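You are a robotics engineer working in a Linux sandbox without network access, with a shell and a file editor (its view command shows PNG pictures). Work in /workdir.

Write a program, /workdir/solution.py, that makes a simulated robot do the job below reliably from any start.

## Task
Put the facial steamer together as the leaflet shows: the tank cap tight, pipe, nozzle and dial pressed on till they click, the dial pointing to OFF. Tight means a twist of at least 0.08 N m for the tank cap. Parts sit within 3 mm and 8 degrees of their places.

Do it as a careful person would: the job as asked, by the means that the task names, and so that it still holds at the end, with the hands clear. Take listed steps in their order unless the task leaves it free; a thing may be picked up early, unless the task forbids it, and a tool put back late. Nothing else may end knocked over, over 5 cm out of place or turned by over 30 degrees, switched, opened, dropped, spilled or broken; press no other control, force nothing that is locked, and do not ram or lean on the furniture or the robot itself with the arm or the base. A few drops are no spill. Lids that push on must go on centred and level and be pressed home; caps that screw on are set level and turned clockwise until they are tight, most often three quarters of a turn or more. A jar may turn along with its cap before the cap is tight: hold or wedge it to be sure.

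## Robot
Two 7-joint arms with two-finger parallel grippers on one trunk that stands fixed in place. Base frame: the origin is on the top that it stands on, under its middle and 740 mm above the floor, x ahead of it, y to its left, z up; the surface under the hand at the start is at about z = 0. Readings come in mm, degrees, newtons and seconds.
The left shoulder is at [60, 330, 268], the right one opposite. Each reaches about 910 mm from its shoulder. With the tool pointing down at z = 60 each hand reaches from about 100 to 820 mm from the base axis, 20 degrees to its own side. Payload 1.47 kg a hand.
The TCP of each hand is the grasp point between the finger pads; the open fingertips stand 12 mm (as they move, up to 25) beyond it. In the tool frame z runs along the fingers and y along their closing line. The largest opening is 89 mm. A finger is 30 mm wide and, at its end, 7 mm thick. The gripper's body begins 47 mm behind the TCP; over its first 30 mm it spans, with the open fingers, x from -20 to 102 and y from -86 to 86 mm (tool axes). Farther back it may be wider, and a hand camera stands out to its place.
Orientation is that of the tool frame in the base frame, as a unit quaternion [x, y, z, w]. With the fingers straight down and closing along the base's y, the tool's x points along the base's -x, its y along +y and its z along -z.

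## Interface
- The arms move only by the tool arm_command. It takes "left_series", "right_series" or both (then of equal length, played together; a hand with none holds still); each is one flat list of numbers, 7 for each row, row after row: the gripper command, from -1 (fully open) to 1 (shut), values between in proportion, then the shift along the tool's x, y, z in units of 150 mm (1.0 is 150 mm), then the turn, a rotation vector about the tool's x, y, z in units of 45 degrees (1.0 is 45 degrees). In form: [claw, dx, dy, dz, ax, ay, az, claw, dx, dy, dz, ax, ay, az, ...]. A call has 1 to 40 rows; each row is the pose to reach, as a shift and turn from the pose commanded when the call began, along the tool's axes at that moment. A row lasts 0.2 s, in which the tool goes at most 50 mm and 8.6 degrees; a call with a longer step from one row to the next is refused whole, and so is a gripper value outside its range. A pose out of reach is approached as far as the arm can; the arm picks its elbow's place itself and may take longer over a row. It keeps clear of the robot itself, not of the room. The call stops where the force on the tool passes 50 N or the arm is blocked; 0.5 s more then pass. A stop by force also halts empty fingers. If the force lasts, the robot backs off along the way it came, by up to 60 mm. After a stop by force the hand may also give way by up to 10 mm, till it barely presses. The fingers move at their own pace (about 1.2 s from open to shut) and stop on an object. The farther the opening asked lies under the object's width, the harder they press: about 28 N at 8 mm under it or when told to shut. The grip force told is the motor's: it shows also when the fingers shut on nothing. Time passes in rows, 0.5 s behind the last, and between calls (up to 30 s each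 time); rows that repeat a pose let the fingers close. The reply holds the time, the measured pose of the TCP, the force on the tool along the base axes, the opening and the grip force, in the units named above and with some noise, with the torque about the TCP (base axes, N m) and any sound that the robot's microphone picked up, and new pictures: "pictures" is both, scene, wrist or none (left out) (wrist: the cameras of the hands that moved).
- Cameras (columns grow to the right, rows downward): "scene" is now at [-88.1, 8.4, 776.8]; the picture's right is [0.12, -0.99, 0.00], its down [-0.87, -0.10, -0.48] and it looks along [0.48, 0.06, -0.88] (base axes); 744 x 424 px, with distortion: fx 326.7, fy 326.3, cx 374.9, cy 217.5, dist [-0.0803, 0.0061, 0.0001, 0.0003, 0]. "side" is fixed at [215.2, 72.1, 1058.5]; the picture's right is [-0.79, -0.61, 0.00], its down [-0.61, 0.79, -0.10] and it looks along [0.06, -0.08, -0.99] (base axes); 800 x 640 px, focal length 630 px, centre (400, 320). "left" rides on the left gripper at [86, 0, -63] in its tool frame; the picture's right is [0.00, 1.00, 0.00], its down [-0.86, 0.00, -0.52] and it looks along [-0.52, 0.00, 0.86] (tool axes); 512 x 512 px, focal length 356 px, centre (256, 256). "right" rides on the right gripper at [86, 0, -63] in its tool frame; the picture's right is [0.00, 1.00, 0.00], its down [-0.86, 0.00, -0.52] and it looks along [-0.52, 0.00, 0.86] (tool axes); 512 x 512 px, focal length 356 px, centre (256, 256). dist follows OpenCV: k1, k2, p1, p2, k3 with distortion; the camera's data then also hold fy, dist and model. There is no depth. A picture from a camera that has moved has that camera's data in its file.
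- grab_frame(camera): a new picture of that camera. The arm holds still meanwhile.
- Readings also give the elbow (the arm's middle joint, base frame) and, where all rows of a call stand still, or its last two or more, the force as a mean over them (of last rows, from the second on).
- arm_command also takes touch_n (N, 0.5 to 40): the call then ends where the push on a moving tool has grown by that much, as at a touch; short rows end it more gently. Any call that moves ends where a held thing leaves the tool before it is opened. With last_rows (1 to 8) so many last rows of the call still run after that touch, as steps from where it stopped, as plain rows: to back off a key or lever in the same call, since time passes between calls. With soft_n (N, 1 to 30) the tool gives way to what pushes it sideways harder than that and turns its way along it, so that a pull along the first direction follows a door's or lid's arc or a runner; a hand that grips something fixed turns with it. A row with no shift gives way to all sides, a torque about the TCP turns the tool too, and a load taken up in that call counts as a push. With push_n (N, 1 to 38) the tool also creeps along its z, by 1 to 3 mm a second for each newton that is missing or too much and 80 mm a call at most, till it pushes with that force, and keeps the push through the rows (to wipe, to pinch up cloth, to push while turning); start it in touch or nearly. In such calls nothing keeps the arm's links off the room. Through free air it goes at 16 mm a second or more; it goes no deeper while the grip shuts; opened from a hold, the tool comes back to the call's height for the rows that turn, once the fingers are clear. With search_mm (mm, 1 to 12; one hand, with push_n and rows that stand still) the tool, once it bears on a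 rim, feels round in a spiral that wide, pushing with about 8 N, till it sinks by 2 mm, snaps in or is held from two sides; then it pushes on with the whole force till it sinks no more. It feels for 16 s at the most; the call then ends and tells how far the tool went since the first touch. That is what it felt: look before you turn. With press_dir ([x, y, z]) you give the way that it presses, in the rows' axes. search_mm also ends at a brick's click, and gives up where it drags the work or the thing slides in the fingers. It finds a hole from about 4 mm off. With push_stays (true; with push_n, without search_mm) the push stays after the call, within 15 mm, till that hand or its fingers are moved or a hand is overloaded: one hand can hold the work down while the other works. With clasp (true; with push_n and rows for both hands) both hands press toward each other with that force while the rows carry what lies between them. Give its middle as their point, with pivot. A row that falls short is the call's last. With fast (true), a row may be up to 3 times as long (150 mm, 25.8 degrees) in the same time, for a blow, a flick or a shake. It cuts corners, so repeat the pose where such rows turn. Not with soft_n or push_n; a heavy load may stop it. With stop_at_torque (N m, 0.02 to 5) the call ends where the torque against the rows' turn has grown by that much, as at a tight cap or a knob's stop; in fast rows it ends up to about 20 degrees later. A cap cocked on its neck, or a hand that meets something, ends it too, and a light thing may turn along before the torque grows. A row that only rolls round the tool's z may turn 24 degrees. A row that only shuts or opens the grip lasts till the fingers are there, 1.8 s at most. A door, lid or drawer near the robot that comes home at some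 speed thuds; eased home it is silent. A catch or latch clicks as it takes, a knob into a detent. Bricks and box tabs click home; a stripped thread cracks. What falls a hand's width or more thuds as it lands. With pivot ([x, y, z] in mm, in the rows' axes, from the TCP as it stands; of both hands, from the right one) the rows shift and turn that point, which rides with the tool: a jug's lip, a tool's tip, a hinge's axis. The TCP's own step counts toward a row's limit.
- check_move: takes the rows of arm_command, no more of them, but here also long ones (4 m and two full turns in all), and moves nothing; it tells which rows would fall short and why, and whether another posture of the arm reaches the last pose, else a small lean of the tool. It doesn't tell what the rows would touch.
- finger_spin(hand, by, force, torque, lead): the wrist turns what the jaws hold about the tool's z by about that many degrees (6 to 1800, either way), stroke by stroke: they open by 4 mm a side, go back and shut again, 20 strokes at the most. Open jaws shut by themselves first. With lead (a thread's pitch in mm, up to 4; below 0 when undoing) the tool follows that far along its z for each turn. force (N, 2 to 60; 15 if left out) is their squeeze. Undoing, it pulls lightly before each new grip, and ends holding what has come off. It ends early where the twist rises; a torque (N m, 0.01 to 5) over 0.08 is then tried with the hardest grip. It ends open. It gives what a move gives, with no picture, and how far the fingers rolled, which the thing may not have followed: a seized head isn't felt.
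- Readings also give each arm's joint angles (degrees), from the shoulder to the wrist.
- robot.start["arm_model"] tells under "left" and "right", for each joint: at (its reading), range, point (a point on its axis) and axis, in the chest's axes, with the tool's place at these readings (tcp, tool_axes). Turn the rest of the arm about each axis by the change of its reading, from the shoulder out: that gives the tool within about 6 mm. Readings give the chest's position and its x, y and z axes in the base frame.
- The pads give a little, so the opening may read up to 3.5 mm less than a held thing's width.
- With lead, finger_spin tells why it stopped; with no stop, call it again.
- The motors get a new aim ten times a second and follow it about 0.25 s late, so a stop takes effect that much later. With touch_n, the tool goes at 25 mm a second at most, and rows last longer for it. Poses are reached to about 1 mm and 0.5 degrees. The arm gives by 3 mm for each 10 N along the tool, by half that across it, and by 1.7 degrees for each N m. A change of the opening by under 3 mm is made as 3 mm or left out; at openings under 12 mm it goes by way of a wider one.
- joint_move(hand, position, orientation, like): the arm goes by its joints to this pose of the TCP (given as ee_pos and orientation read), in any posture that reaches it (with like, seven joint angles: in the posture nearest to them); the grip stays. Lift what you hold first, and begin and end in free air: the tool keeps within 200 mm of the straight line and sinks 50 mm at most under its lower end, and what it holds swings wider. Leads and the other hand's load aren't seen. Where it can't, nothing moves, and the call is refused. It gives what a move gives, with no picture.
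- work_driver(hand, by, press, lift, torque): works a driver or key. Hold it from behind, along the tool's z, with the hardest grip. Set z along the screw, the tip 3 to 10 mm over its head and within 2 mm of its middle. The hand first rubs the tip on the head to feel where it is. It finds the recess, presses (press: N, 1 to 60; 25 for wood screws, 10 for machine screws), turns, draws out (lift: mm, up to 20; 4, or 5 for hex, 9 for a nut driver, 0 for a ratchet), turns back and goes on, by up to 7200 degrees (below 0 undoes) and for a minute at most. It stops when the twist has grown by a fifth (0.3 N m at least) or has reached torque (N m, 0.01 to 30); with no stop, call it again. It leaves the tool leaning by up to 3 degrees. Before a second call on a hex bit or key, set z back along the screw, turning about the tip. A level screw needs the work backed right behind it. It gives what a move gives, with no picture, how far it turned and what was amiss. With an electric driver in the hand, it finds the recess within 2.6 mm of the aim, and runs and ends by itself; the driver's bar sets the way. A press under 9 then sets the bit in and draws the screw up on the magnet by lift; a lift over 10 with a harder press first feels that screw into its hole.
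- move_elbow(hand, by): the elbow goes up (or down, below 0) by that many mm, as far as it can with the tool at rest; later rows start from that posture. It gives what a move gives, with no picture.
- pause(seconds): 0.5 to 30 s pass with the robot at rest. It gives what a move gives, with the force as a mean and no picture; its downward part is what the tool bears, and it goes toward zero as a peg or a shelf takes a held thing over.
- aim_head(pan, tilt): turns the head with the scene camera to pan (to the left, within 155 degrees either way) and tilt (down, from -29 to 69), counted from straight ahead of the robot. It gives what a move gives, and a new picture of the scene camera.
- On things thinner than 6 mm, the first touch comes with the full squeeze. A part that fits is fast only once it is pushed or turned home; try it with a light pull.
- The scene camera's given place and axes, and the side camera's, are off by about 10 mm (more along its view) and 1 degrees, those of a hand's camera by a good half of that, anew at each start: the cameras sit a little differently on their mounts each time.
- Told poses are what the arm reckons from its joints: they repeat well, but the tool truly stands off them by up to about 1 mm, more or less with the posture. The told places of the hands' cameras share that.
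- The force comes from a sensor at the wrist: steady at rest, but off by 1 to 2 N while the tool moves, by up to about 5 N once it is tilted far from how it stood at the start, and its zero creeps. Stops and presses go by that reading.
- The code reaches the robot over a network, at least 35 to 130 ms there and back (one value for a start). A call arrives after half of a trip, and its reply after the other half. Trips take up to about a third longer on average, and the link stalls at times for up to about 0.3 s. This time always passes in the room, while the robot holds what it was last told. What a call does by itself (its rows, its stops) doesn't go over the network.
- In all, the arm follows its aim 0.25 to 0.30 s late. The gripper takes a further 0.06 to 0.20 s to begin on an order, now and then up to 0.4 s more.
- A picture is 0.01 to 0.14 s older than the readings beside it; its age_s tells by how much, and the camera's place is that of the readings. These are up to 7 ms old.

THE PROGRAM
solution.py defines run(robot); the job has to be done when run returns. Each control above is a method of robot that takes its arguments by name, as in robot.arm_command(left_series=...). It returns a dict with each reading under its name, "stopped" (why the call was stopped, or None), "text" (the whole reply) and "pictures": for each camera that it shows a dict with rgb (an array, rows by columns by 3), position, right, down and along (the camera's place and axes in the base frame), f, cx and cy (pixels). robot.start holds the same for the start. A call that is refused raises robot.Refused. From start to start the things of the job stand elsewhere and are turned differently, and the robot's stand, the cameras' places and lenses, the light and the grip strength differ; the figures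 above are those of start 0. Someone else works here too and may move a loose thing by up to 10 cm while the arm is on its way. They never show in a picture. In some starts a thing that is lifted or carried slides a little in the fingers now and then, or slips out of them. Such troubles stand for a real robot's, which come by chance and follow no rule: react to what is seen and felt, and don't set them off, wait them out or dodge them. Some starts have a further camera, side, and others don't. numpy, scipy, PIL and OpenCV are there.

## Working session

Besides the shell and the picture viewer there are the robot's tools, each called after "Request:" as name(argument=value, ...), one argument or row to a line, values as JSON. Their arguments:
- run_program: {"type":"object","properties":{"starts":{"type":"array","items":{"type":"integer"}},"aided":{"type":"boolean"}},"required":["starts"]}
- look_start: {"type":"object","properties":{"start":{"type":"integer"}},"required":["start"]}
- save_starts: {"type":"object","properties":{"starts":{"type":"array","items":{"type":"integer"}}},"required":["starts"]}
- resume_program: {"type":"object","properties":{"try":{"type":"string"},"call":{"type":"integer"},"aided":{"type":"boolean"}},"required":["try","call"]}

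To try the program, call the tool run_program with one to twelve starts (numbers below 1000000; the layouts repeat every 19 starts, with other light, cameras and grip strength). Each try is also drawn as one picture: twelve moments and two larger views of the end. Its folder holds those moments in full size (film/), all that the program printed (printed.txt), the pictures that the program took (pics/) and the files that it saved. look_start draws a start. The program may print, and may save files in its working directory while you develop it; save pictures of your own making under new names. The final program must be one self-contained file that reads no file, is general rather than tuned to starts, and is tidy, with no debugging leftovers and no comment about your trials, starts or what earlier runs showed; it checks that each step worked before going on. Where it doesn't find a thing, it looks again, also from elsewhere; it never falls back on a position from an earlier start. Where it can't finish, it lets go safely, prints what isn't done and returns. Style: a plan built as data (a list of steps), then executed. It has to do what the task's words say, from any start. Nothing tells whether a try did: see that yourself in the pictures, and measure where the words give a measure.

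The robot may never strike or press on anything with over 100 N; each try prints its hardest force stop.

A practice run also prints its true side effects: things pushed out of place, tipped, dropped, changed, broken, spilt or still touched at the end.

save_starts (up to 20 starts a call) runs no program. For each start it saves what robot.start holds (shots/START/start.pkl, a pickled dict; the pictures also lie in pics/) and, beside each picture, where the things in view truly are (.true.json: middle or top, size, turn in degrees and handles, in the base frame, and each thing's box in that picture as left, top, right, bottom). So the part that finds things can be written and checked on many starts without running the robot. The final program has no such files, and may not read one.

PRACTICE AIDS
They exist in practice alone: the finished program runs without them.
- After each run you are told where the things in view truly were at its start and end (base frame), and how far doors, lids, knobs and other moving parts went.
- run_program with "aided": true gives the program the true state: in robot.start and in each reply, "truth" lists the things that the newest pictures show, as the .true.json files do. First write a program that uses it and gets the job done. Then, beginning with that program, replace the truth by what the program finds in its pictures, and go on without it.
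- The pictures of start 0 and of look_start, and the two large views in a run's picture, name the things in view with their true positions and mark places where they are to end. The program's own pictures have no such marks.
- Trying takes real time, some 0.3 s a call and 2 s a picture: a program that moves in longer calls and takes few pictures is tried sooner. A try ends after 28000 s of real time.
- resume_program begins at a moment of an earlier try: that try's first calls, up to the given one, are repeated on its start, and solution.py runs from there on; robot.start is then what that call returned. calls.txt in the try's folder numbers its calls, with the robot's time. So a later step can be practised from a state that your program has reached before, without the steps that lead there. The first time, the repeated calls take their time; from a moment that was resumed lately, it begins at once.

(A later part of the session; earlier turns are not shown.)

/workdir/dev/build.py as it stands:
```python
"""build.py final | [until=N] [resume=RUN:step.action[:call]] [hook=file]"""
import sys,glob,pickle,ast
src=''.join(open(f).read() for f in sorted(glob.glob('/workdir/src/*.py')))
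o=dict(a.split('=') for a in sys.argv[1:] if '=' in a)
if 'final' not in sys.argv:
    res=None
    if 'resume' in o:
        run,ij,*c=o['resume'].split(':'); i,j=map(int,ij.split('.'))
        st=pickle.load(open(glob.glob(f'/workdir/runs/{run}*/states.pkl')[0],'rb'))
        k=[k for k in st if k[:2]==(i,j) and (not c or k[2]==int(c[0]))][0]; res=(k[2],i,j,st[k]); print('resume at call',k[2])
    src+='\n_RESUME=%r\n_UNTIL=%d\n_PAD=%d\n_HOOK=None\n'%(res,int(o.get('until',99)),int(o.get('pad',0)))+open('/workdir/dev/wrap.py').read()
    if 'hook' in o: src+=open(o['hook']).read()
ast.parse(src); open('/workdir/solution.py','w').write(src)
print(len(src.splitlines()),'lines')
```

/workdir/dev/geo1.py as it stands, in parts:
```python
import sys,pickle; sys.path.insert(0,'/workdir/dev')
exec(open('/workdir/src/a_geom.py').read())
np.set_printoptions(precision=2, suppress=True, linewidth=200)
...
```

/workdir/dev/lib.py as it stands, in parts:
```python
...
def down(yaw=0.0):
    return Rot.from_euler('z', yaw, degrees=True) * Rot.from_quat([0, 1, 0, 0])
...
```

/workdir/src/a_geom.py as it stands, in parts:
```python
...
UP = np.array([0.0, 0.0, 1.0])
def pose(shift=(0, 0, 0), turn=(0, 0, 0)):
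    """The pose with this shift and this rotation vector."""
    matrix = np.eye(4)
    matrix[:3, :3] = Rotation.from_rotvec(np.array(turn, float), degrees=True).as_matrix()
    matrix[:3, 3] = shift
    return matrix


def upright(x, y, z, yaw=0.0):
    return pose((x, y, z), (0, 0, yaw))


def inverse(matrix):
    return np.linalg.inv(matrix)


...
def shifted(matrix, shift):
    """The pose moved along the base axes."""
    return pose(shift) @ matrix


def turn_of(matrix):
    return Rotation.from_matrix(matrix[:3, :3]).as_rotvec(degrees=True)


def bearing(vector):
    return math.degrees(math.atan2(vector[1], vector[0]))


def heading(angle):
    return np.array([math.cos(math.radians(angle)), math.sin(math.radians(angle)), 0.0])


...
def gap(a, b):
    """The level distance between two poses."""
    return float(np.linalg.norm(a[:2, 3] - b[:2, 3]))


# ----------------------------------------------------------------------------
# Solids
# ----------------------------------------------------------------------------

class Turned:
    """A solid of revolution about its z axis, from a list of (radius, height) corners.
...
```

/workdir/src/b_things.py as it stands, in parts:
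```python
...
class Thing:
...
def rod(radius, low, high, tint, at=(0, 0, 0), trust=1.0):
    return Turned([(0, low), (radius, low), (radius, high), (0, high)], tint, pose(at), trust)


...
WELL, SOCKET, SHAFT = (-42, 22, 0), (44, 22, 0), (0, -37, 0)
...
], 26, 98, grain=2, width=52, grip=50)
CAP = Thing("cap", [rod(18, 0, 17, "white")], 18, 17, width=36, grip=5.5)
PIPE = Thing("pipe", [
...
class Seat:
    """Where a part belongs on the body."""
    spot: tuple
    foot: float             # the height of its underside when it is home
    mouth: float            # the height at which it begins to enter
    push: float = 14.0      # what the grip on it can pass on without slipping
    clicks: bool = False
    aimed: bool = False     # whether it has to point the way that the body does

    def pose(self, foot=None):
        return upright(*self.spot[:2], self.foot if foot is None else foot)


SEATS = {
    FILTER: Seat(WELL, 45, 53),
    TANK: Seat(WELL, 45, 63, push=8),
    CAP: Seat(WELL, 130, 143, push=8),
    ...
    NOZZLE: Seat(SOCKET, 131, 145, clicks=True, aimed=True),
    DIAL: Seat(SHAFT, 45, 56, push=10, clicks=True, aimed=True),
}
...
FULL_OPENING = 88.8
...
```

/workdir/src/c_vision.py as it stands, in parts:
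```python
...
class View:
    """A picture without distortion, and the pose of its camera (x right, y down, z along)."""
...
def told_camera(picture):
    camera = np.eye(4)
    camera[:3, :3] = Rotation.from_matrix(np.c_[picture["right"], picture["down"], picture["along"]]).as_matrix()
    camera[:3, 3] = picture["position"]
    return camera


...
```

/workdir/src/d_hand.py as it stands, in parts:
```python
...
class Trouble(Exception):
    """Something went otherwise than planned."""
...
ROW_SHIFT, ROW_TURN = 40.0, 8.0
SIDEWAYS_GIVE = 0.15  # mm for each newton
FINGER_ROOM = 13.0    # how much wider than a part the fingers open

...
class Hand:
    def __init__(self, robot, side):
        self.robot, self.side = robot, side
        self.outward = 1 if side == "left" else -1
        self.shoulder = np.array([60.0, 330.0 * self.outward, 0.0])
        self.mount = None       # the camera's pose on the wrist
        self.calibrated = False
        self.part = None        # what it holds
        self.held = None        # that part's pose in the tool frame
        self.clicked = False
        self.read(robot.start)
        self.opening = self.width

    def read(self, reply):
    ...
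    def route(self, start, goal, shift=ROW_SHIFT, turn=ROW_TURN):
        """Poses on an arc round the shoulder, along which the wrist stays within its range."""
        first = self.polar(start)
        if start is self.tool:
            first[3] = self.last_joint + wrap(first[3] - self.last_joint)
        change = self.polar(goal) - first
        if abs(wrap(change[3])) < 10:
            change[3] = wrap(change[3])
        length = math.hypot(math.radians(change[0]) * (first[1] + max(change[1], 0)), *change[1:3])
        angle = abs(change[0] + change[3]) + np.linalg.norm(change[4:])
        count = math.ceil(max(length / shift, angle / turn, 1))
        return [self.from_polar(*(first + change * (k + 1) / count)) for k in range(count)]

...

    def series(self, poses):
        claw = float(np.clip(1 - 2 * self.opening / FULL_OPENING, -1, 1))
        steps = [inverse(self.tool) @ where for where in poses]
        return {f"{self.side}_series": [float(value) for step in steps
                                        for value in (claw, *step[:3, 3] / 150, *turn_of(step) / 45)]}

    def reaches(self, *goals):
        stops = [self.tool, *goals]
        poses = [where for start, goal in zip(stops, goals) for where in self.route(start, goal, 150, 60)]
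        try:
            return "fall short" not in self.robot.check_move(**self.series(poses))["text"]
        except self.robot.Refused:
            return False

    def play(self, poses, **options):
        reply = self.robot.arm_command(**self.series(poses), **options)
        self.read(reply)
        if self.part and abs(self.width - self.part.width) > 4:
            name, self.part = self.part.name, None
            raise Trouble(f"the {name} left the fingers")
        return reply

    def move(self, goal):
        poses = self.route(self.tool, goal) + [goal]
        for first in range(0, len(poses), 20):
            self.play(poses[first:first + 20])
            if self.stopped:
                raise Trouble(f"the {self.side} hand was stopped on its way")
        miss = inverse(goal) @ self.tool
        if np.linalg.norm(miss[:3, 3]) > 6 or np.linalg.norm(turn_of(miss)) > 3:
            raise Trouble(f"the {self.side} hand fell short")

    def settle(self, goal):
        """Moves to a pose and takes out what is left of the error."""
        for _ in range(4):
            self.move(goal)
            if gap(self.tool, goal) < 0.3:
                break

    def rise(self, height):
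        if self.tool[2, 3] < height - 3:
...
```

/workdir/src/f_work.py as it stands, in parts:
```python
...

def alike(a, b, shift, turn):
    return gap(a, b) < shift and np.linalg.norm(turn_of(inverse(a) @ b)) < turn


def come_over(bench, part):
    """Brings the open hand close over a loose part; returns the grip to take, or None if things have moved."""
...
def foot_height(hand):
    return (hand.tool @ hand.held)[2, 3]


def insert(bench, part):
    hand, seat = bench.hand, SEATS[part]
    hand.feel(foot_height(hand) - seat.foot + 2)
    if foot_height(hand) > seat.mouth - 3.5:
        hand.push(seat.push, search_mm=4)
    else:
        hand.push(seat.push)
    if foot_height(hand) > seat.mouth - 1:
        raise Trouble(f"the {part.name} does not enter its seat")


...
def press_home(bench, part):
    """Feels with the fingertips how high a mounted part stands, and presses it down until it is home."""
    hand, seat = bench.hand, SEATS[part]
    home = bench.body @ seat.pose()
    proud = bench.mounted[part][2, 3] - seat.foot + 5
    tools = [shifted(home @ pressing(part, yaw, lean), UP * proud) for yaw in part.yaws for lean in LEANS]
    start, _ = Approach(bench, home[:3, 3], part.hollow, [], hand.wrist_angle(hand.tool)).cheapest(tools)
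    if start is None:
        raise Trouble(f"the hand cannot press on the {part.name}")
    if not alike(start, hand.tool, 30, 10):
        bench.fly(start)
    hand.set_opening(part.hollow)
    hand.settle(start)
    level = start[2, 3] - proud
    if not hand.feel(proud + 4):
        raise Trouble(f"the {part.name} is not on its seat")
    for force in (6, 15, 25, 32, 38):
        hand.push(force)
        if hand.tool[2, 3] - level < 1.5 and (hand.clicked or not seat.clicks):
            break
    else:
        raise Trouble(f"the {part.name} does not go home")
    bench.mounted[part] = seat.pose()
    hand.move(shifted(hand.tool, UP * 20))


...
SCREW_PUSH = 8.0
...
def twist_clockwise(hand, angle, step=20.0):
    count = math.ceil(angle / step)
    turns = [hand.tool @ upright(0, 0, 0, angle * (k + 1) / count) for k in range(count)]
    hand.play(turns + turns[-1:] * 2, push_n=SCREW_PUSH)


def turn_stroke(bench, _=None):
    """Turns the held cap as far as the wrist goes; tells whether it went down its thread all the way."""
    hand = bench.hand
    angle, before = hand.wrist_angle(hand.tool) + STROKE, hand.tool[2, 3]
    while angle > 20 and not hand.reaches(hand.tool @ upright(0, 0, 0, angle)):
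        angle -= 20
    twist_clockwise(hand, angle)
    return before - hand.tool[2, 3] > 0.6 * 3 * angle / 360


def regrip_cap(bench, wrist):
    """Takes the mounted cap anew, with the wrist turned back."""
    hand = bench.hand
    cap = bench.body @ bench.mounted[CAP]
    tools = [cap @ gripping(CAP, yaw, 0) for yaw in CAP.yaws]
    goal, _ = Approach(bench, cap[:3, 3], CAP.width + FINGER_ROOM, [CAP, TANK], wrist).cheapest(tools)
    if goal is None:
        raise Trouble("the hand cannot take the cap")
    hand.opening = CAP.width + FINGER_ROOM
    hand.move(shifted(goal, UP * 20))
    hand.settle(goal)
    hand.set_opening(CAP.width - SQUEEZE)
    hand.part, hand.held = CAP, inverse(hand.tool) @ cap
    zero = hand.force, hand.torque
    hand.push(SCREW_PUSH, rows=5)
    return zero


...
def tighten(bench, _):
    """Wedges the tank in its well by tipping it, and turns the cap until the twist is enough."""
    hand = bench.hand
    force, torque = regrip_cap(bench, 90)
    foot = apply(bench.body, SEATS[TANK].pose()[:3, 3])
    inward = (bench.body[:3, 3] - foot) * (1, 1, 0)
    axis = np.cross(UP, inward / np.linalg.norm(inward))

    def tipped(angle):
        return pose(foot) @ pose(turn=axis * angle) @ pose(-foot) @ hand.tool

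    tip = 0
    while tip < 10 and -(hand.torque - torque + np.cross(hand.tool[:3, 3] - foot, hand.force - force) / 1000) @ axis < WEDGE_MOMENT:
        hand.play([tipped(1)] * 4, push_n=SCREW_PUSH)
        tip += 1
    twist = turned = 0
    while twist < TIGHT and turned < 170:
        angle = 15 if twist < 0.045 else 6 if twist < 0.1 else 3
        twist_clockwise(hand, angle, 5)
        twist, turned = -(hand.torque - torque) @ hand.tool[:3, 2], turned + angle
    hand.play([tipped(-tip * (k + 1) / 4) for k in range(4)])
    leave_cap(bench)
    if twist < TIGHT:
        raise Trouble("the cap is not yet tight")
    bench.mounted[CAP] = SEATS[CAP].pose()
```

View /workdir/dev/a.png

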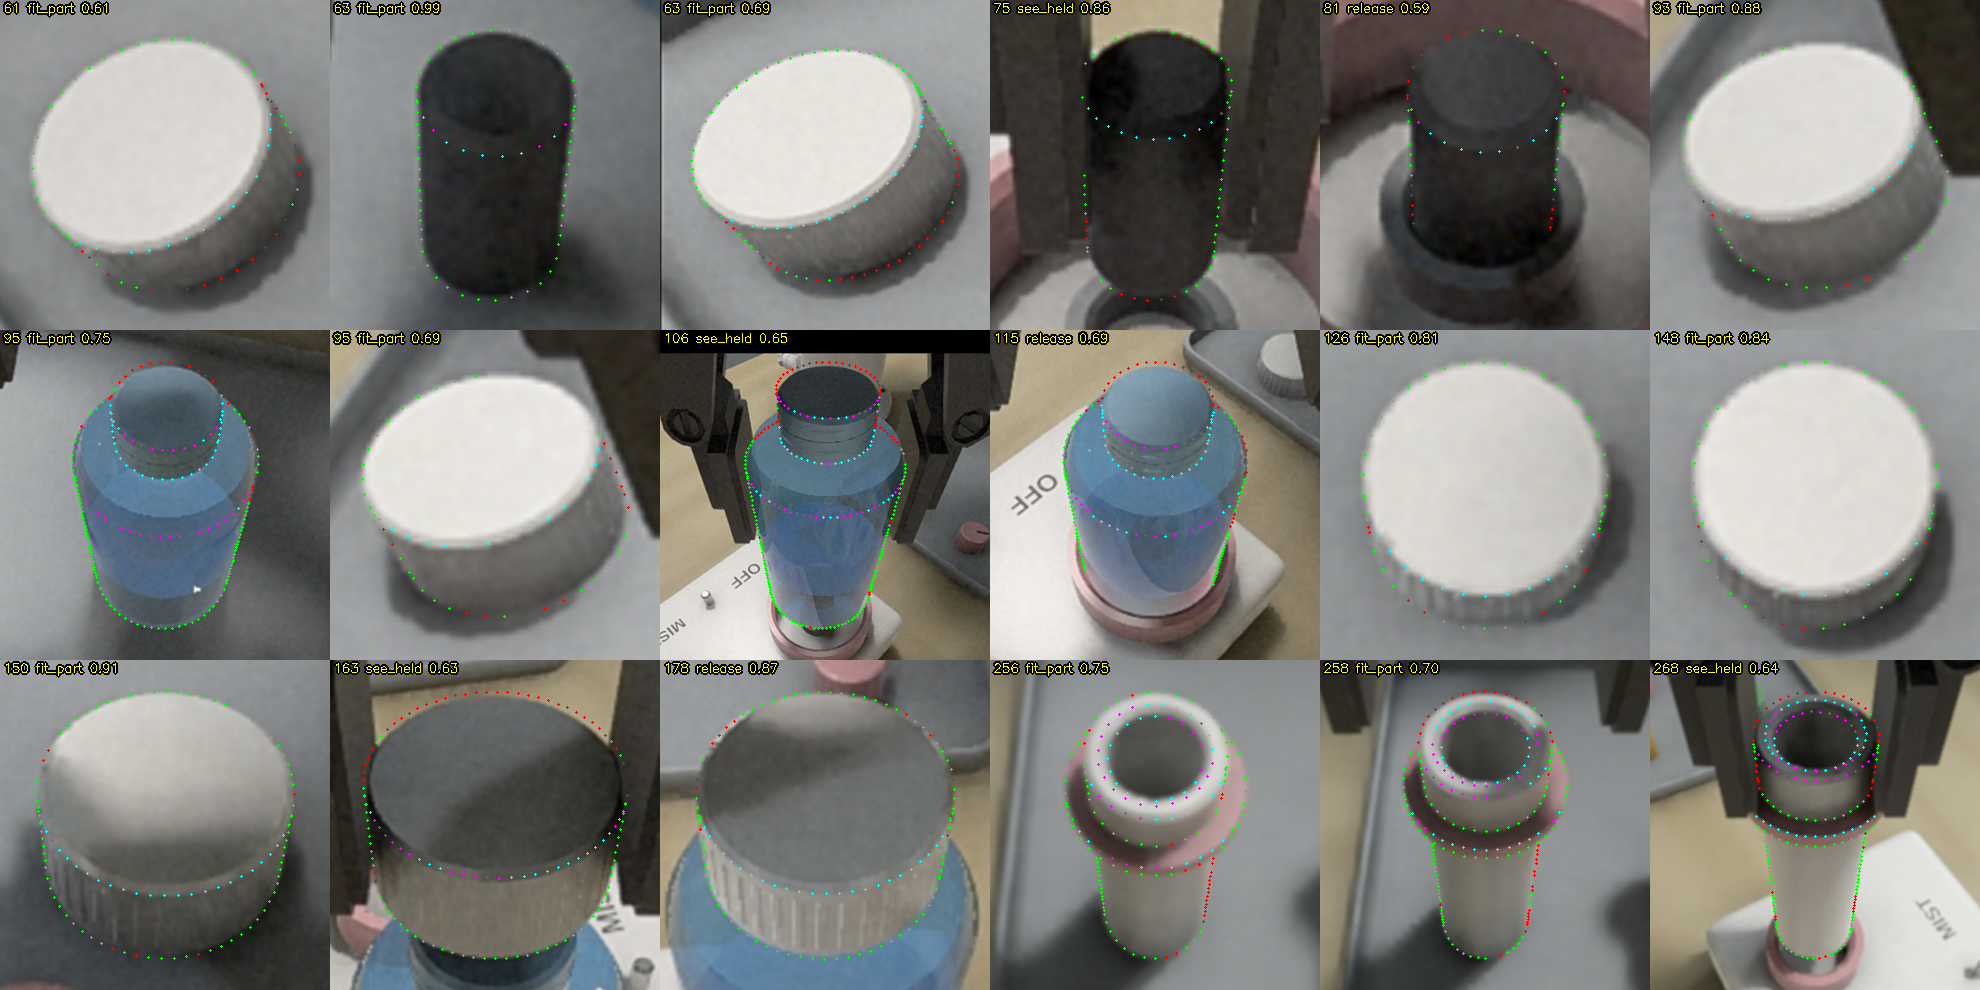

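```bash
cd /workdir && python - <<'E'
p='src/d_hand.py'; s=open(p).read()
a=s.index("    # Moves"); 
s=s[:a]+'''    # Moves

    def series(self, poses):
        claw = float(np.clip(1 - 2 * self.opening / FULL_OPENING, -1, 1))
        steps = [inverse(self.aim) @ where for where in poses]
        return {f"{self.side}_series": [float(value) for step in steps
                                        for value in (claw, *step[:3, 3] / 150, *turn_of(step) / 45)]}

    def reaches(self, *goals):
        stops = [self.aim, *goals]
        poses = [where for start, goal in zip(stops, goals) for where in self.route(start, goal, 150, 60)]
        try:
            return "fall short" not in self.robot.check_move(**self.series(poses))["text"]
        except self.robot.Refused:
            return False

    def play(self, poses, **options):
        """Runs rows through these poses, and keeps track of the commanded pose, which the robot does not tell."""
        reply = self.robot.arm_command(**self.series(poses), **options)
        self.read(reply)
        goal = poses[-1]
        if "push_n" in options:
            self.aim = shifted(goal, UP * (self.tool[2, 3] - GIVE_DOWN * self.force[2] - goal[2, 3]))
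        elif goal is not self.aim:
            on_goal = alike(goal, self.tool, 1.5, 1.5) and not self.stopped
            self.aim = shifted(goal, 0.3 * (self.tool - goal)[:3, 3]) if on_goal else self.tool
        if self.part and abs(self.width - self.part.width) > 4:
            name, self.part = self.part.name, None
            raise Trouble(f"the {name} left the fingers")
        return reply

    def move(self, goal, within=3.0):
        for _ in range(3):
            poses = self.route(self.aim, goal) + [goal]
            for first in range(0, len(poses), 20):
                self.play(poses[first:first + 20])
                if self.stopped:
                    raise Trouble(f"the {self.side} hand was stopped on its way")
            if alike(goal, self.tool, within, 1.5):
                return
        if not alike(goal, self.tool, 3, 2):
            raise Trouble(f"the {self.side} hand fell short")

    def settle(self, goal):
        self.move(goal, within=1.0)

    def rise(self, height):
        if self.tool[2, 3] < height - 3:
            self.move(shifted(self.tool, UP * (height - self.tool[2, 3])), within=8)

    def feel(self, drop, force=4.0, shift=1.5):
        """Goes straight down by at most drop, or up if that is below 0; tells whether a touch ended it."""
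        count = int(np.clip(math.ceil(abs(drop) / shift), 1, 40))
        self.play([shifted(self.aim, -UP * drop * (k + 1) / count) for k in range(count)], touch_n=force)
        return bool(self.stopped)

    def set_opening(self, opening):
        self.opening = opening
        self.play([self.aim] * 3)

    def let_go(self):
        self.part = None
        self.set_opening(min(self.width + FINGER_ROOM, FULL_OPENING))

    def push(self, force, line=None, **options):
        """Presses straight down. The arm bends outward under the load; given a pose, it is kept over that."""
        aside = np.zeros(3)
        if line is not None and self.force[2] > 3:
            outward = heading(bearing(self.tool[:3, 3] - self.shoulder))
            aside = (line - self.tool)[:3, 3] + GIVE_ASIDE * self.force - BEND * (force - self.force[2]) * outward
        poses = [shifted(self.aim, aside * (1, 1, 0) * min((k + 1) / 3, 1)) for k in range(7)]
        self.play(poses, push_n=force, press_dir=[float(value) for value in -UP @ self.aim[:3, :3]], **options)

    def look(self):
        picture = self.play([self.aim], pictures="wrist")["pictures"][self.side]
        self.wrist = told_camera(picture)
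        self.wrist[:3, 3] = self.tool[:3, 3]
        if self.mount is None:
            self.mount = inverse(self.wrist) @ told_camera(picture)
        return View(picture, self.wrist @ self.mount)
'''
s=s.replace("SIDEWAYS_GIVE = 0.15  # mm for each newton\n","GIVE_DOWN, GIVE_ASIDE, BEND = 0.5, 0.3, 0.22  # mm for each newton: along a push, across, and outward under a push\n")
s=s.replace("        self.opening = self.width\n","        self.aim, self.opening = self.tool, self.width  # as last commanded\n")
s=s.replace("if start is self.tool:","if start is self.aim:")
open(p,'w').write(s)

p='src/a_geom.py'; s=open(p).read()
s=s.replace('''    return float(np.linalg.norm(a[:2, 3] - b[:2, 3]))
''','''    return float(np.linalg.norm(a[:2, 3] - b[:2, 3]))


def alike(a, b, shift, turn=360.0):
    change = inverse(a) @ b
    return np.linalg.norm(change[:3, 3]) < shift and np.linalg.norm(turn_of(change)) < turn
''')
open(p,'w').write(s)

p='src/b_things.py'; s=open(p).read()
s=s.replace("    push: float = 14.0      # what the grip on it can pass on without slipping\n","    push: float = 8.0       # the push with which it is set on\n")
s=s.replace(", push=8)",")").replace(", push=10,",",").replace("FILTER: Seat(WELL, 45, 53)","FILTER: Seat(WELL, 45, 53, push=14)")
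s=s.replace('CAP = Thing("cap", [rod(18, 0, 17, "white")], 18','CAP = Thing("cap", [Turned([(0, 0), (17.9, 0), (17.9, 16), (17, 17), (0, 17)], "white")], 18')
open(p,'w').write(s)

p='src/f_work.py'; s=open(p).read()
s=s.replace('''def alike(a, b, shift, turn):
    return gap(a, b) < shift and np.linalg.norm(turn_of(inverse(a) @ b)) < turn


''','')
s=s.replace('''    if foot_height(hand) > seat.mouth - 3.5:
        hand.push(seat.push, search_mm=4)
    else:
        hand.push(seat.push)
''','''    if foot_height(hand) > seat.mouth - 3.5:
        hand.push(8, search_mm=4)
    line = hand.tool
    for force in sorted({8, seat.push}):
        hand.push(force, line)
''')
s=s.replace('''    for force in (6, 15, 25, 32, 38):
        hand.push(force)''','''    for force in (6, 13, 20, 26, 32, 38):
        hand.push(force, start)''')
s=s.replace("if not alike(start, hand.tool, 30, 10):","if not alike(start, hand.tool, 40, 10):")
s=s.replace("hand.tool @ upright(0, 0, 0, angle * (k + 1) / count)","hand.aim @ upright(0, 0, 0, angle * (k + 1) / count)")
s=s.replace("hand.reaches(hand.tool @ upright(0, 0, 0, angle))","hand.reaches(hand.aim @ upright(0, 0, 0, angle))")
s=s.replace("@ pose(-foot) @ hand.tool","@ pose(-foot) @ hand.aim").replace("hand.push(SCREW_PUSH, rows=5)","hand.push(SCREW_PUSH)")
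s=s.replace("angle = 15 if twist < 0.045 else 6 if twist < 0.1 else 3","angle = 9 if twist < 0.09 else 4")
open(p,'w').write(s)
E
python dev/build.py resume=018:6.1
```

```text
resume at call 262
1521 lines
```

Request:
resume_program(
  try="018_start3",
  call=262,
  aided=true,
)

```text
start 3: the program ran to its end; ended at 548 s after 103 calls; force stops 0; side effects: none; picture: runs/019_start3/film.png
truly, at the start (base frame, mm): steamer body middle [246.0, 41.0, 32.0], turned -90.0 degrees; charcoal filter middle [295.0, 307.0, 19.0], turned -90.0 degrees; water tank middle [285.0, 372.0, 53.0], turned -90.0 degrees; aroma basket middle [216.0, -193.0, 18.0], turned -92.0 degrees; aroma wick middle [286.0, -201.0, 23.0], turned -92.0 degrees; tank cap middle [225.0, 242.0, 13.0], turned -90.0 degrees; steam pipe middle [275.0, -356.0, 54.0], turned -92.0 degrees; swivel nozzle middle [270.0, -273.0, 41.0], turned -72.0 degrees; dial knob middle [295.0, 247.0, 13.0], turned -150.0 degrees; steamer leaflet middle [540.0, -33.0, 133.0], turned -85.0 degrees; left steamer tray middle [255.0, 327.0, 7.0], turned -90.0 degrees; right steamer tray middle [243.0, -279.0, 7.0], turned -92.0 degrees; honey stock carton middle [640.0, 425.0, 55.0], turned -91.0 degrees
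truly, at the end (base frame, mm): steamer body middle [249.0, 32.0, 32.0], turned -93.0 degrees; charcoal filter middle [273.0, 73.0, 60.0], turned -111.0 degrees; water tank middle [273.0, 72.0, 94.0], turned -161.0 degrees; aroma basket middle [268.0, -13.0, 141.0], turned -73.0 degrees; aroma wick middle [268.0, -13.0, 149.0], turned -66.0 degrees; tank cap middle [273.0, 72.0, 139.0], turned 21.0 degrees; steam pipe middle [268.0, -13.0, 95.0], turned -36.0 degrees; swivel nozzle middle [360.0, -127.0, 25.0], turned 3.0 degrees; dial knob middle [295.0, 247.0, 13.0], turned -150.0 degrees; steamer leaflet middle [540.0, -33.0, 133.0], turned -85.0 degrees; left steamer tray middle [255.0, 327.0, 7.0], turned -90.0 degrees; right steamer tray middle [243.0, -280.0, 7.0], turned -92.0 degrees; honey stock carton middle [640.0, 425.0, 55.0], turned -91.0 degrees
0.01, 0.01] w0.0  
== step 9.0 take nozzle (call 349, cpu 8)
352 t529 r take>come_over>fly>rise>move [268.4 -13.4 225.3] yaw-123 j7 -6 F[0.  0.1 0.6] T[-0.03, 0.0, 0.01] w53.2  
353 t531 r take>come_over>fly>move [ 277.4 -271.2  223.7] yaw-163 j7 -2 F[0.1 0.2 0.6] T[-0.03, 0.01, 0.01] w53.7  
354 LOOK r take>come_over>look [ 277.6 -270.8  223.9]
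      fit nozzle track_round>track>fit_part 0.85/1.00 at[ 278.6 -270.9    4. ] moved[0.3 0.4 0. ] err[ 0.1 -0.6  0. ] -1.9
355 t534 r take>come_over>move [ 278.6 -271.   112.9] yaw-164 j7 -1 F[ 0.1 -0.1  0.8] T[0.0, 0.01, 0.01] w53.7  
356 LOOK r take>come_over>look [ 278.5 -270.9  112.9]
      fit nozzle track_round>track>fit_part 0.68/1.00 at[ 278.3 -271.     4. ] moved[-0.3 -0.1  0. ] err[-0.2 -0.7  0. ] -1.0
357 t535 r take>settle>move [ 278.9 -271.   100. ] yaw-163 j7 -2 F[0.  0.3 0.6] T[-0.05, -0.01, 0.01] w53.7  
358 t536 r take>settle>move [ 279.  -271.   100.1] yaw-163 j7 -2 F[0.  0.3 0.8] T[-0.06, 0.0, 0.01] w53.7  
359 t537 r take>settle>move [ 278.8 -270.9   99. ] yaw-163 j7 -2 F[0.1 0.  0.8] T[-0.02, 0.0, 0.01] w53.7  
360 t540 r take>feel [ 278.4 -270.9   53.3] yaw-163 j7 -2 F[0.2 0.2 0.9] T[-0.04, 0.03, 0.01] w53.7  
361 t542 r take>set_opening [ 278.4 -270.9   53.4] yaw-163 j7 -2 F[0.1 0.  1. ] T[-0.03, 0.01, 0.01] w40.0  
362 t543 r take>feel [ 277.9 -271.1   68.3] yaw-163 j7 -2 F[0.  0.  0.1] T[-0.02, 0.0, 0.0] w40.0  
== step 9.1 bring nozzle (call 362, cpu 8)
364 t545 r bring>fly>rise>move [ 278.1 -271.1  249.6] yaw-163 j7 -2 F[-0.2  0.   0.2] T[-0.01, -0.02, -0.01] w40.0  
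365 t548 r bring>fly>move [267.2 -12.8 249.2] yaw-183 j7 49 F[ 0.4 -0.1  0.9] T[0.01, 0.05, 0.01] w30.4  ['heard: thud', 'stopped in row 9 (right hand): the held thing left the tool; the commanded pose is now the measured one']
Traceback (most recent call last):
  File "solution.py", line 1516, in run
    else: _run(p)
          ~~~~^^^
  File "solution.py", line 1413, in run
    action(bench, step.part)
    ~~~~~~^^^^^^^^^^^^^^^^^^
  File "solution.py", line 1508, in _g
    return f(bench,part)
  File "solution.py", line 1228, in bring
    bench.fly(home)
    ~~~~~~~~~^^^^^^
  File "solution.py", line 894, in fly
    hand.move(goal)
    ~~~~~~~~~^^^^^^
  File "solution.py", line 751, in move
    self.play(poses[first:first + 20])
    ~~~~~~~~~^^^^^^^^^^^^^^^^^^^^^^^^^
  File "solution.py", line 744, in play
    raise Trouble(f"the {name} left the fingers")
<run_path>.Trouble: the nozzle left the fingers

END calls 365 cpu 8
```

```bash
cd /workdir && grep -v "scan_part" runs/019_start3/printed.txt | cut -c1-190 | head -130
```

```text
== step 6.1 bring pipe (call 262, cpu 1)
   check ok text: every row is in reach
264 t398 r bring>fly>rise>move [ 274.8 -355.6  291.9] yaw-180 j7 4 F[-0.2 -0.2 -0.1] T[0.02, -0.02, 0.01] w29.9  
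265 t401 r bring>fly>move [269.9  -0.8 290. ] yaw-119 j7 -7 F[-0.1 -0.1 -0.1] T[0.0, -0.03, 0.01] w29.9  
266 LOOK r bring>look [270.2  -1.3 290. ]
      fit body bring>see_body 0.76/0.94 at[247.1  41.1  -0. ] moved[ 0.4 -0.5 -0. ] err[ 1.1  0.1 -0. ] 0.4
267 t404 r bring>move [270.4  -3.7 187.7] yaw-119 j7 -7 F[-0.1 -0.1 -0.1] T[0.0, -0.02, 0.02] w29.9  
268 LOOK r bring>look [270.5  -3.6 188. ]
      fit pipe bring>see_held 0.65/0.87 at[270.3  -4.3  76.6] moved[ 0.6 -0.3 -0. ] err[ 0.3 -0.3 -0.4]
      fit body bring>see_body 0.77/0.85 at[246.7  41.1  -0. ] moved[-0.4  0.  -0. ] err[ 0.7  0.1 -0. ] 0.5
269 t406 r bring>settle>move [270.8  -3.6 177.1] yaw-119 j7 -7 F[-0.1 -0.1  0. ] T[0.0, -0.02, 0.02] w29.9  
270 t406 r bring>settle>move [269.8  -1.2 175.8] yaw-119 j7 -7 F[-0.4 -0.1 -0.1] T[0.0, -0.05, 0.02] w29.9  
271 t408 r bring>settle>move [269.8  -2.1 176.8] yaw-119 j7 -7 F[ 0.  -0.3  0.7] T[0.03, 0.0, 0.01] w29.9  
== step 6.2 insert pipe (call 271, cpu 1)
272 t411 r insert>feel [269.8  -1.5 157.6] yaw-119 j7 -7 F[-0.5 -0.2  1.1] T[0.07, 0.01, 0.02] w29.9  ["stopped in row 15 (right hand): the force on the tool changed by as much as was asked;
273 t413 r insert>push [270.6  -0.9 157.5] yaw-119 j7 -7 F[-1.6 -0.9  6.6] T[0.05, 0.1, 0.01] w29.9 {'push_n': 8} 
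== step 6.3 release pipe (call 273, cpu 1)
274 t415 r release>let_go>set_opening [270.5  -0.9 157.7] yaw-119 j7 -7 F[-0.2 -0.4  0.8] T[0.04, -0.03, 0.01] w42.9  
275 t416 r release>move [270.7  -1.8 185.3] yaw-119 j7 -8 F[-0.5 -0.2  0.4] T[0.02, -0.07, 0.01] w42.9  
276 LOOK r release>look [270.6  -1.7 185.2]
      fit pipe release 0.78/0.90 at[268.8  -2.7  46. ] moved[-0.2  0.  -0.1] err[-0.2  0.3  0. ]
== step 6.4 press_home pipe (call 276, cpu 2)
278 t419 r press_home>set_opening [270.6  -1.8 185.1] yaw-119 j7 -8 F[-0.5 -0.2  0.4] T[0.01, -0.07, 0.01] w14.1  
279 t420 r press_home>settle>move [268.9  -3.4 176.2] yaw-119 j7 -7 F[-0.2 -0.1  0.4] T[0.0, -0.04, 0.01] w14.1  
280 t422 r press_home>feel [269.8  -2.7 171.3] yaw-119 j7 -7 F[-0.3 -0.4  1.1] T[0.03, -0.04, 0.02] w14.1  ["stopped in row 7 (right hand): the force on the tool changed by as much as was as
281 t424 r press_home>push [269.7  -2.4 171.2] yaw-119 j7 -7 F[-0.4 -1.   5.3] T[0.01, 0.03, 0.01] w14.1 {'push_n': 6} 
282 t426 r press_home>push [269.4  -2.5 171.1] yaw-119 j7 -7 F[-0.6 -1.1 13.4] T[-0.09, -0.01, 0.01] w14.1 {'push_n': 13} 
283 t428 r press_home>push [268.9  -3.4 170. ] yaw-119 j7 -7 F[-1.  -0.7 19.3] T[-0.09, 0.03, 0.03] w14.1 {'push_n': 20} ['heard: snap']
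284 t429 r press_home>move [268.3  -3.9 188.2] yaw-119 j7 -7 F[-0.2  0.2  0.8] T[-0.02, -0.01, 0.02] w14.1  
== step 7.0 take basket (call 284, cpu 2)
287 t431 r take>come_over>fly>rise>move [269.2  -4.  204.9] yaw-119 j7 -8 F[-0.1 -0.3  0.3] T[0.04, -0.02, 0.01] w42.0  
288 t433 r take>come_over>fly>move [ 215.2 -193.   204. ] yaw-135 j7 -8 F[-0.1 -0.2  0.5] T[0.01, -0.02, 0.01] w42.0  
289 LOOK r take>come_over>look [ 215.4 -192.7  204.3]
      fit nozzle track_round>track>fit_part 0.81/1.00 at[ 278.6 -271.     4. ] moved[0.2 0.1 0. ] err[ 0.1 -0.7  0. ] 0.8
      fit basket track_round>track>fit_part 0.80/1.00 at[ 216.8 -193.6    4. ] moved[ 0.6 -0.8  0. ] err[ 0.8 -0.6  0. ]
      fit wick track_round>track>fit_part 0.94/1.00 at[ 286.6 -201.     4. ] moved[-0.4  0.7  0. ] err[0.6 0.  0. ]
290 t435 r take>come_over>move [ 215.3 -193.8   75. ] yaw-135 j7 -9 F[ 0.  -0.4  0.3] T[0.05, -0.01, 0.02] w42.0  
291 LOOK r take>come_over>look [ 215.4 -193.8   75.1]
      fit nozzle track_round>track>fit_part 0.88/0.48 at[ 278.2 -271.4    4. ] moved[-0.4 -0.4  0. ] err[-0.3 -1.2  0. ] 0.1
      fit basket track_round>track>fit_part 0.96/1.00 at[ 216.5 -193.7    4. ] moved[-0.2 -0.1  0. ] err[ 0.5 -0.7  0. ]
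      fit wick track_round>track>fit_part 0.99/1.00 at[ 286.3 -201.1    4. ] moved[-0.3 -0.2  0. ] err[ 0.3 -0.1  0. ]
292 t437 r take>settle>move [ 217.2 -192.6   61. ] yaw-135 j7 -9 F[-0.3 -0.2  0.5] T[0.01, -0.05, 0.02] w42.0  
293 t438 r take>settle>move [ 217.1 -193.6   62.4] yaw-135 j7 -9 F[-0.2 -0.2  0.6] T[0.02, -0.03, 0.01] w42.0  
294 t440 r take>feel [ 216.6 -194.2   48.7] yaw-135 j7 -9 F[-0.2 -0.3  0.3] T[0.03, -0.04, 0.02] w42.0  
295 t442 r take>set_opening [ 216.8 -194.    48.9] yaw-135 j7 -9 F[-0.1 -0.2  0.4] T[0.02, 0.0, 0.02] w27.9  
296 t443 r take>feel [ 216.9 -193.7   63.8] yaw-135 j7 -9 F[ 0.1 -0.3  0.2] T[0.04, 0.01, 0.0] w27.9  
== step 7.1 bring basket (call 296, cpu 3)
298 t445 r bring>fly>rise>move [ 216.4 -194.1  224.7] yaw-135 j7 -9 F[0.1 0.2 0.1] T[-0.04, 0.0, 0.0] w27.9  
299 t447 r bring>fly>move [268.5  -2.4 224.8] yaw-120 j7 -7 F[-0.2 -0.2  0.3] T[0.02, -0.03, 0.0] w27.9  
300 LOOK r bring>look [268.5  -2.8 224.9]
      fit body bring>see_body 0.77/0.95 at[246.6  41.3  -0.2] moved[-0.1  0.2 -0.2] err[ 0.6  0.3 -0.2] 0.3
301 t449 r bring>move [268.9  -2.5 203.9] yaw-120 j7 -7 F[-0.3 -0.1  0.5] T[0.01, -0.05, 0.02] w27.9  
302 LOOK r bring>look [269.   -2.4 204.2]
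      fit basket bring>see_held 0.91/0.91 at[269.5  -2.5 159.3] moved[ 0.2 -0.1  0. ] err[ 0.5 -0.5  0.3]
      fit body bring>see_body 0.78/0.93 at[246.8  41.2   0. ] moved[ 0.2 -0.1  0. ] err[0.8 0.2 0. ] 0.3
      fit white bring>see_seat 0.87/0.80 at[246.7  41.3   0. ] moved[-0.1  0.1  0. ] 
303 t451 r bring>settle>move [268.9  -2.4 193.4] yaw-120 j7 -7 F[-0.1 -0.1  0.2] T[0.0, -0.02, 0.01] w27.9  
== step 7.2 insert basket (call 303, cpu 4)
304 t453 r insert>feel [269.   -2.8 187.6] yaw-120 j7 -7 F[-0.5 -0.1  0.7] T[-0.02, -0.01, 0.01] w27.9  ["stopped in row 7 (right hand): the force on the tool changed by as much as was asked
305 t468 r insert>push [270.  -14.7 172.2] yaw-119 j7 -9 F[-1.6 -0.1  7.8] T[0.36, 0.34, 0.04] w27.9 {'push_n': 8, 'search_mm': 4} ['the right tool went since the first touch: [1.0, -12.4, 0
306 t470 r insert>push [269.7 -15.8 172.6] yaw-119 j7 -9 F[-5.1  7.4  8.2] T[0.3, 0.3, 0.04] w27.9 {'push_n': 8} 
== step 7.3 release basket (call 306, cpu 4)
307 t473 r release>let_go>set_opening [268.4 -14.1 172. ] yaw-119 j7 -9 F[-0.3  0.   0.5] T[-0.01, -0.04, 0.02] w41.1  
308 t474 r release>move [270.6 -31.8 194.8] yaw-119 j7 -12 F[-0.3 -0.1  0.4] T[0.0, -0.05, 0.01] w41.1  
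309 t475 r release>move [268.7 -13.8 195.5] yaw-119 j7 -10 F[ 0.  -0.1  0.7] T[0.01, -0.01, 0.02] w41.1  
310 LOOK r release>look [268.7 -13.9 195.5]
      fit basket release 0.22/0.91 at[269.8  -3.4 127.8] moved[ 0.8 -0.8  0. ] err[1.8 9.6 0.8]
== step 7.4 press_home basket (call 310, cpu 4)
312 t478 r press_home>set_opening [268.7 -13.9 195.5] yaw-119 j7 -10 F[-0.1 -0.1  0.6] T[0.0, -0.01, 0.02] w0.0  
313 t479 r press_home>settle>move [269.   -3.2 185.4] yaw-120 j7 -7 F[-0.1 -0.1  0.7] T[-0.01, -0.03, 0.01] w0.0  
314 t481 r press_home>feel [269.2  -2.6 179.2] yaw-120 j7 -7 F[-0.2  0.   1.1] T[-0.03, -0.03, 0.02] w0.0  ["stopped in row 7 (right hand): the force on the tool changed by as much as was as
315 t483 r press_home>push [269.6  -2.3 179.2] yaw-120 j7 -7 F[-1.2 -0.7  5.4] T[-0.08, 0.04, 0.0] w0.0 {'push_n': 6} 
316 t484 r press_home>move [268.9  -2.2 199. ] yaw-120 j7 -7 F[0.1 0.2 0.7] T[-0.05, 0.01, 0.01] w0.0  
== step 8.0 take wick (call 316, cpu 4)
319 t486 r take>come_over>fly>rise>move [269.2  -2.8 212.6] yaw-120 j7 -7 F[0.  0.1 0.3] T[-0.02, 0.0, 0.0] w24.9  
320 t488 r take>come_over>fly>move [ 286.8 -201.5  213.5] yaw-150 j7 -4 F[0.  0.2 0.4] T[-0.04, 0.0, 0.01] w24.9  
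321 LOOK r take>come_over>look [ 286.9 -201.2  213.6]
      fit nozzle track_round>track>fit_part 0.78/1.00 at[ 278.4 -271.3    4. ] moved[-0.3 -0.3  0. ] err[-0.2 -1.1  0. ] -1.1
      fit wick track_round>track>fit_part 0.94/1.00 at[ 286.8 -201.     4. ] moved[0.4 0.1 0. ] err[ 0.8 -0.   0. ]
322 t490 r take>come_over>move [ 286.8 -201.2   84.9] yaw-150 j7 -4 F[-0.1  0.   0.5] T[-0.02, -0.02, 0.01] w24.9  
323 LOOK r take>come_over>look [ 286.8 -201.3   85. ]
      fit nozzle track_round>track>fit_part 0.77/0.39 at[ 278.2 -271.1    4. ] moved[-0.2  0.2  0. ] err[-0.4 -0.9  0. ] 0.2
      fit wick track_round>track>fit_part 0.96/1.00 at[ 286.9 -200.6    4. ] moved[0.1 0.4 0. ] err[0.9 0.4 0. ]
324 t492 r take>settle>move [ 287.6 -201.    72.4] yaw-150 j7 -4 F[-0.3  0.1  0.7] T[-0.02, -0.05, 0.02] w24.9  
325 t493 r take>settle>move [ 287.6 -201.2   71.1] yaw-150 j7 -4 F[-0.1  0.1  0.7] T[-0.03, -0.02, 0.01] w24.9  
326 t494 r take>feel [ 287.2 -201.    56. ] yaw-150 j7 -3 F[-0.1  0.   0.4] T[-0.01, -0.02, 0.01] w24.9  
327 t496 r take>set_opening [ 287.2 -201.    56. ] yaw-150 j7 -3 F[-0.   0.1  0.5] T[-0.02, 0.0, 0.01] w12.1  
328 t497 r take>feel [ 287.3 -200.9   71.3] yaw-150 j7 -4 F[-0.1  0.   0.4] T[-0.02, -0.02, 0.0] w12.1  
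== step 8.1 bring wick (call 328, cpu 5)
330 t499 r bring>fly>rise>move [ 287.1 -200.2  240.3] yaw-150 j7 -4 F[-0.1 -0.1  0.2] T[0.01, -0.02, 0.01] w12.1  
331 t501 r bring>fly>move [268.   -1.9 239.3] yaw-119 j7 -8 F[ 0.  -0.1  0.4] T[0.01, 0.0, 0.01] w12.1  
332 LOOK r bring>look [268.   -1.8 239.2]
      fit body bring>see_body 0.23/0.96 at[248.1  36.3  -0. ] moved[ 1.3 -4.9 -0. ] err[-0.9  4.3 -0. ] 4.3
      fit body bring>see_body>scan_body 0.78/0.96 at[249.   32.    0.2] moved[1.2 1.8 0.2] err[ 0.  -0.   0.2] -0.3
      fit body bring>see_body>scan_body 0.22/0.97 at[257.   39.3  -1.2] moved[ 0.2  0.1 -1.2] err[ 8.   7.3 -1.2] -7.0
      fit body bring>see_body>scan_body 0.46/0.99 at[237.2  25.1   1.1] moved[ 1.4 -2.1  1.1] err[-11.8  -6.9   1.1] 16.3
334 t505 r bring>fly>move [267.9 -12.6 239.1] yaw-123 j7 -6 F[ 0.2 -0.1  0.2] T[-0.01, 0.03, 0.01] w12.1  
335 LOOK r bring>look [267.9 -12.4 239.1]
      fit body bring>see_body 0.77/0.96 at[249.1  31.9  -0.1] moved[ 0.1 -0.1 -0.1] err[ 0.1 -0.1 -0.1] -0.3
336 t507 r bring>move [268.3 -13.2 221.2] yaw-123 j7 -6 F[-0.1  0.   0.7] T[-0.02, -0.03, 0.01] w12.1  
337 LOOK r bring>look [268.4 -13.2 221.4]
      fit wick bring>see_held 0.83/1.00 at[268.1 -13.4 169.4] moved[-0.3 -0.   0. ] err[0.1 0.6 0.4] TILT1
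      fit body bring>see_body 0.77/0.94 at[248.9  31.9  -0. ] moved[-0.3  0.  -0. ] err[-0.1 -0.1 -0. ] -0.3
      fit white bring>see_seat 0.81/0.88 at[248.8  31.9  -0. ] moved[-0.1 -0.   0. ] 
338 t509 r bring>settle>move [268.2 -13.3 209.8] yaw-123 j7 -5 F[-0.3 -0.1  0.3] T[0.0, -0.04, 0.01] w12.1  
== step 8.2 insert wick (call 338, cpu 7)
339 t514 r insert>feel [268.3 -13.  181.9] yaw-123 j7 -5 F[-0.2  0.2  1.5] T[-0.04, -0.04, 0.01] w12.1  ["stopped in row 20 (right hand): the force on the tool changed by as much as was aske
340 t516 r insert>push [268.9 -12.2 181.8] yaw-123 j7 -5 F[-0.4 -0.3  6.9] T[-0.07, -0.07, 0.01] w11.7 {'push_n': 8} 
== step 8.3 release wick (call 340, cpu 7)
341 t518 r release>let_go>set_opening [268.8 -12.5 181.7] yaw-123 j7 -5 F[-0.2  0.1  0.8] T[-0.03, -0.03, 0.01] w24.9  
342 t519 r release>move [269.  -12.9 206.6] yaw-123 j7 -5 F[ 0.  -0.2  0.6] T[0.02, 0.0, 0.01] w24.9  
343 LOOK r release>look [269.  -12.9 206.5]
      fit wick release 0.91/0.53 at[268.8 -12.4 130. ] moved[0.5 0.8 0. ] err[ 0.8  0.6 -0. ]
== step 8.4 press_home wick (call 343, cpu 7)
345 t522 r press_home>set_opening [269.  -12.9 206.5] yaw-123 j7 -5 F[ 0.  -0.2  0.5] T[0.0, 0.02, 0.01] w0.0  
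346 t523 r press_home>settle>move [268.5 -13.6 195.7] yaw-123 j7 -5 F[-0.1  0.1  0.7] T[-0.02, -0.02, 0.0] w0.0  
347 t524 r press_home>feel [268.6 -13.1 191.2] yaw-123 j7 -5 F[ 0.  -0.2  1.1] T[0.0, -0.01, 0.01] w0.0  ["stopped in row 6 (right hand): the force on the tool changed by as much as was aske
348 t526 r press_home>push [268.7 -12.9 191.1] yaw-123 j7 -5 F[-0.3 -1.1  5.3] T[-0.04, 0.02, 0.02] w0.0 {'push_n': 6} 
349 t527 r press_home>move [268.2 -13.4 211. ] yaw-123 j7 -5 F[-0.1  0.   0.5] T[-0.01, -0.01, 0.01] w0.0  
== step 9.0 take nozzle (call 349, cpu 8)
352 t529 r take>come_over>fly>rise>move [268.4 -13.4 225.3] yaw-123 j7 -6 F[0.  0.1 0.6] T[-0.03, 0.0, 0.01] w53.2  
353 t531 r take>come_over>fly>move [ 277.4 -271.2  223.7] yaw-163 j7 -2 F[0.1 0.2 0.6] T[-0.03, 0.01, 0.01] w53.7  
354 LOOK r take>come_over>look [ 277.6 -270.8  223.9]
      fit nozzle track_round>track>fit_part 0.85/1.00 at[ 278.6 -270.9    4. ] moved[0.3 0.4 0. ] err[ 0.1 -0.6  0. ] -1.9
355 t534 r take>come_over>move [ 278.6 -271.   112.9] yaw-164 j7 -1 F[ 0.1 -0.1  0.8] T[0.0, 0.01, 0.01] w53.7  
356 LOOK r take>come_over>look [ 278.5 -270.9  112.9]
      fit nozzle track_round>track>fit_part 0.68/1.00 at[ 278.3 -271.     4. ] moved[-0.3 -0.1  0. ] err[-0.2 -0.7  0. ] -1.0
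357 t535 r take>settle>move [ 278.9 -271.   100. ] yaw-163 j7 -2 F[0.  0.3 0.6] T[-0.05, -0.01, 0.01] w53.7  
358 t536 r take>settle>move [ 279.  -271.   100.1] yaw-163 j7 -2 F[0.  0.3 0.8] T[-0.06, 0.0, 0.01] w53.7  
359 t537 r take>settle>move [ 278.8 -270.9   99. ] yaw-163 j7 -2 F[0.1 0.  0.8] T[-0.02, 0.0, 0.01] w53.7  
```

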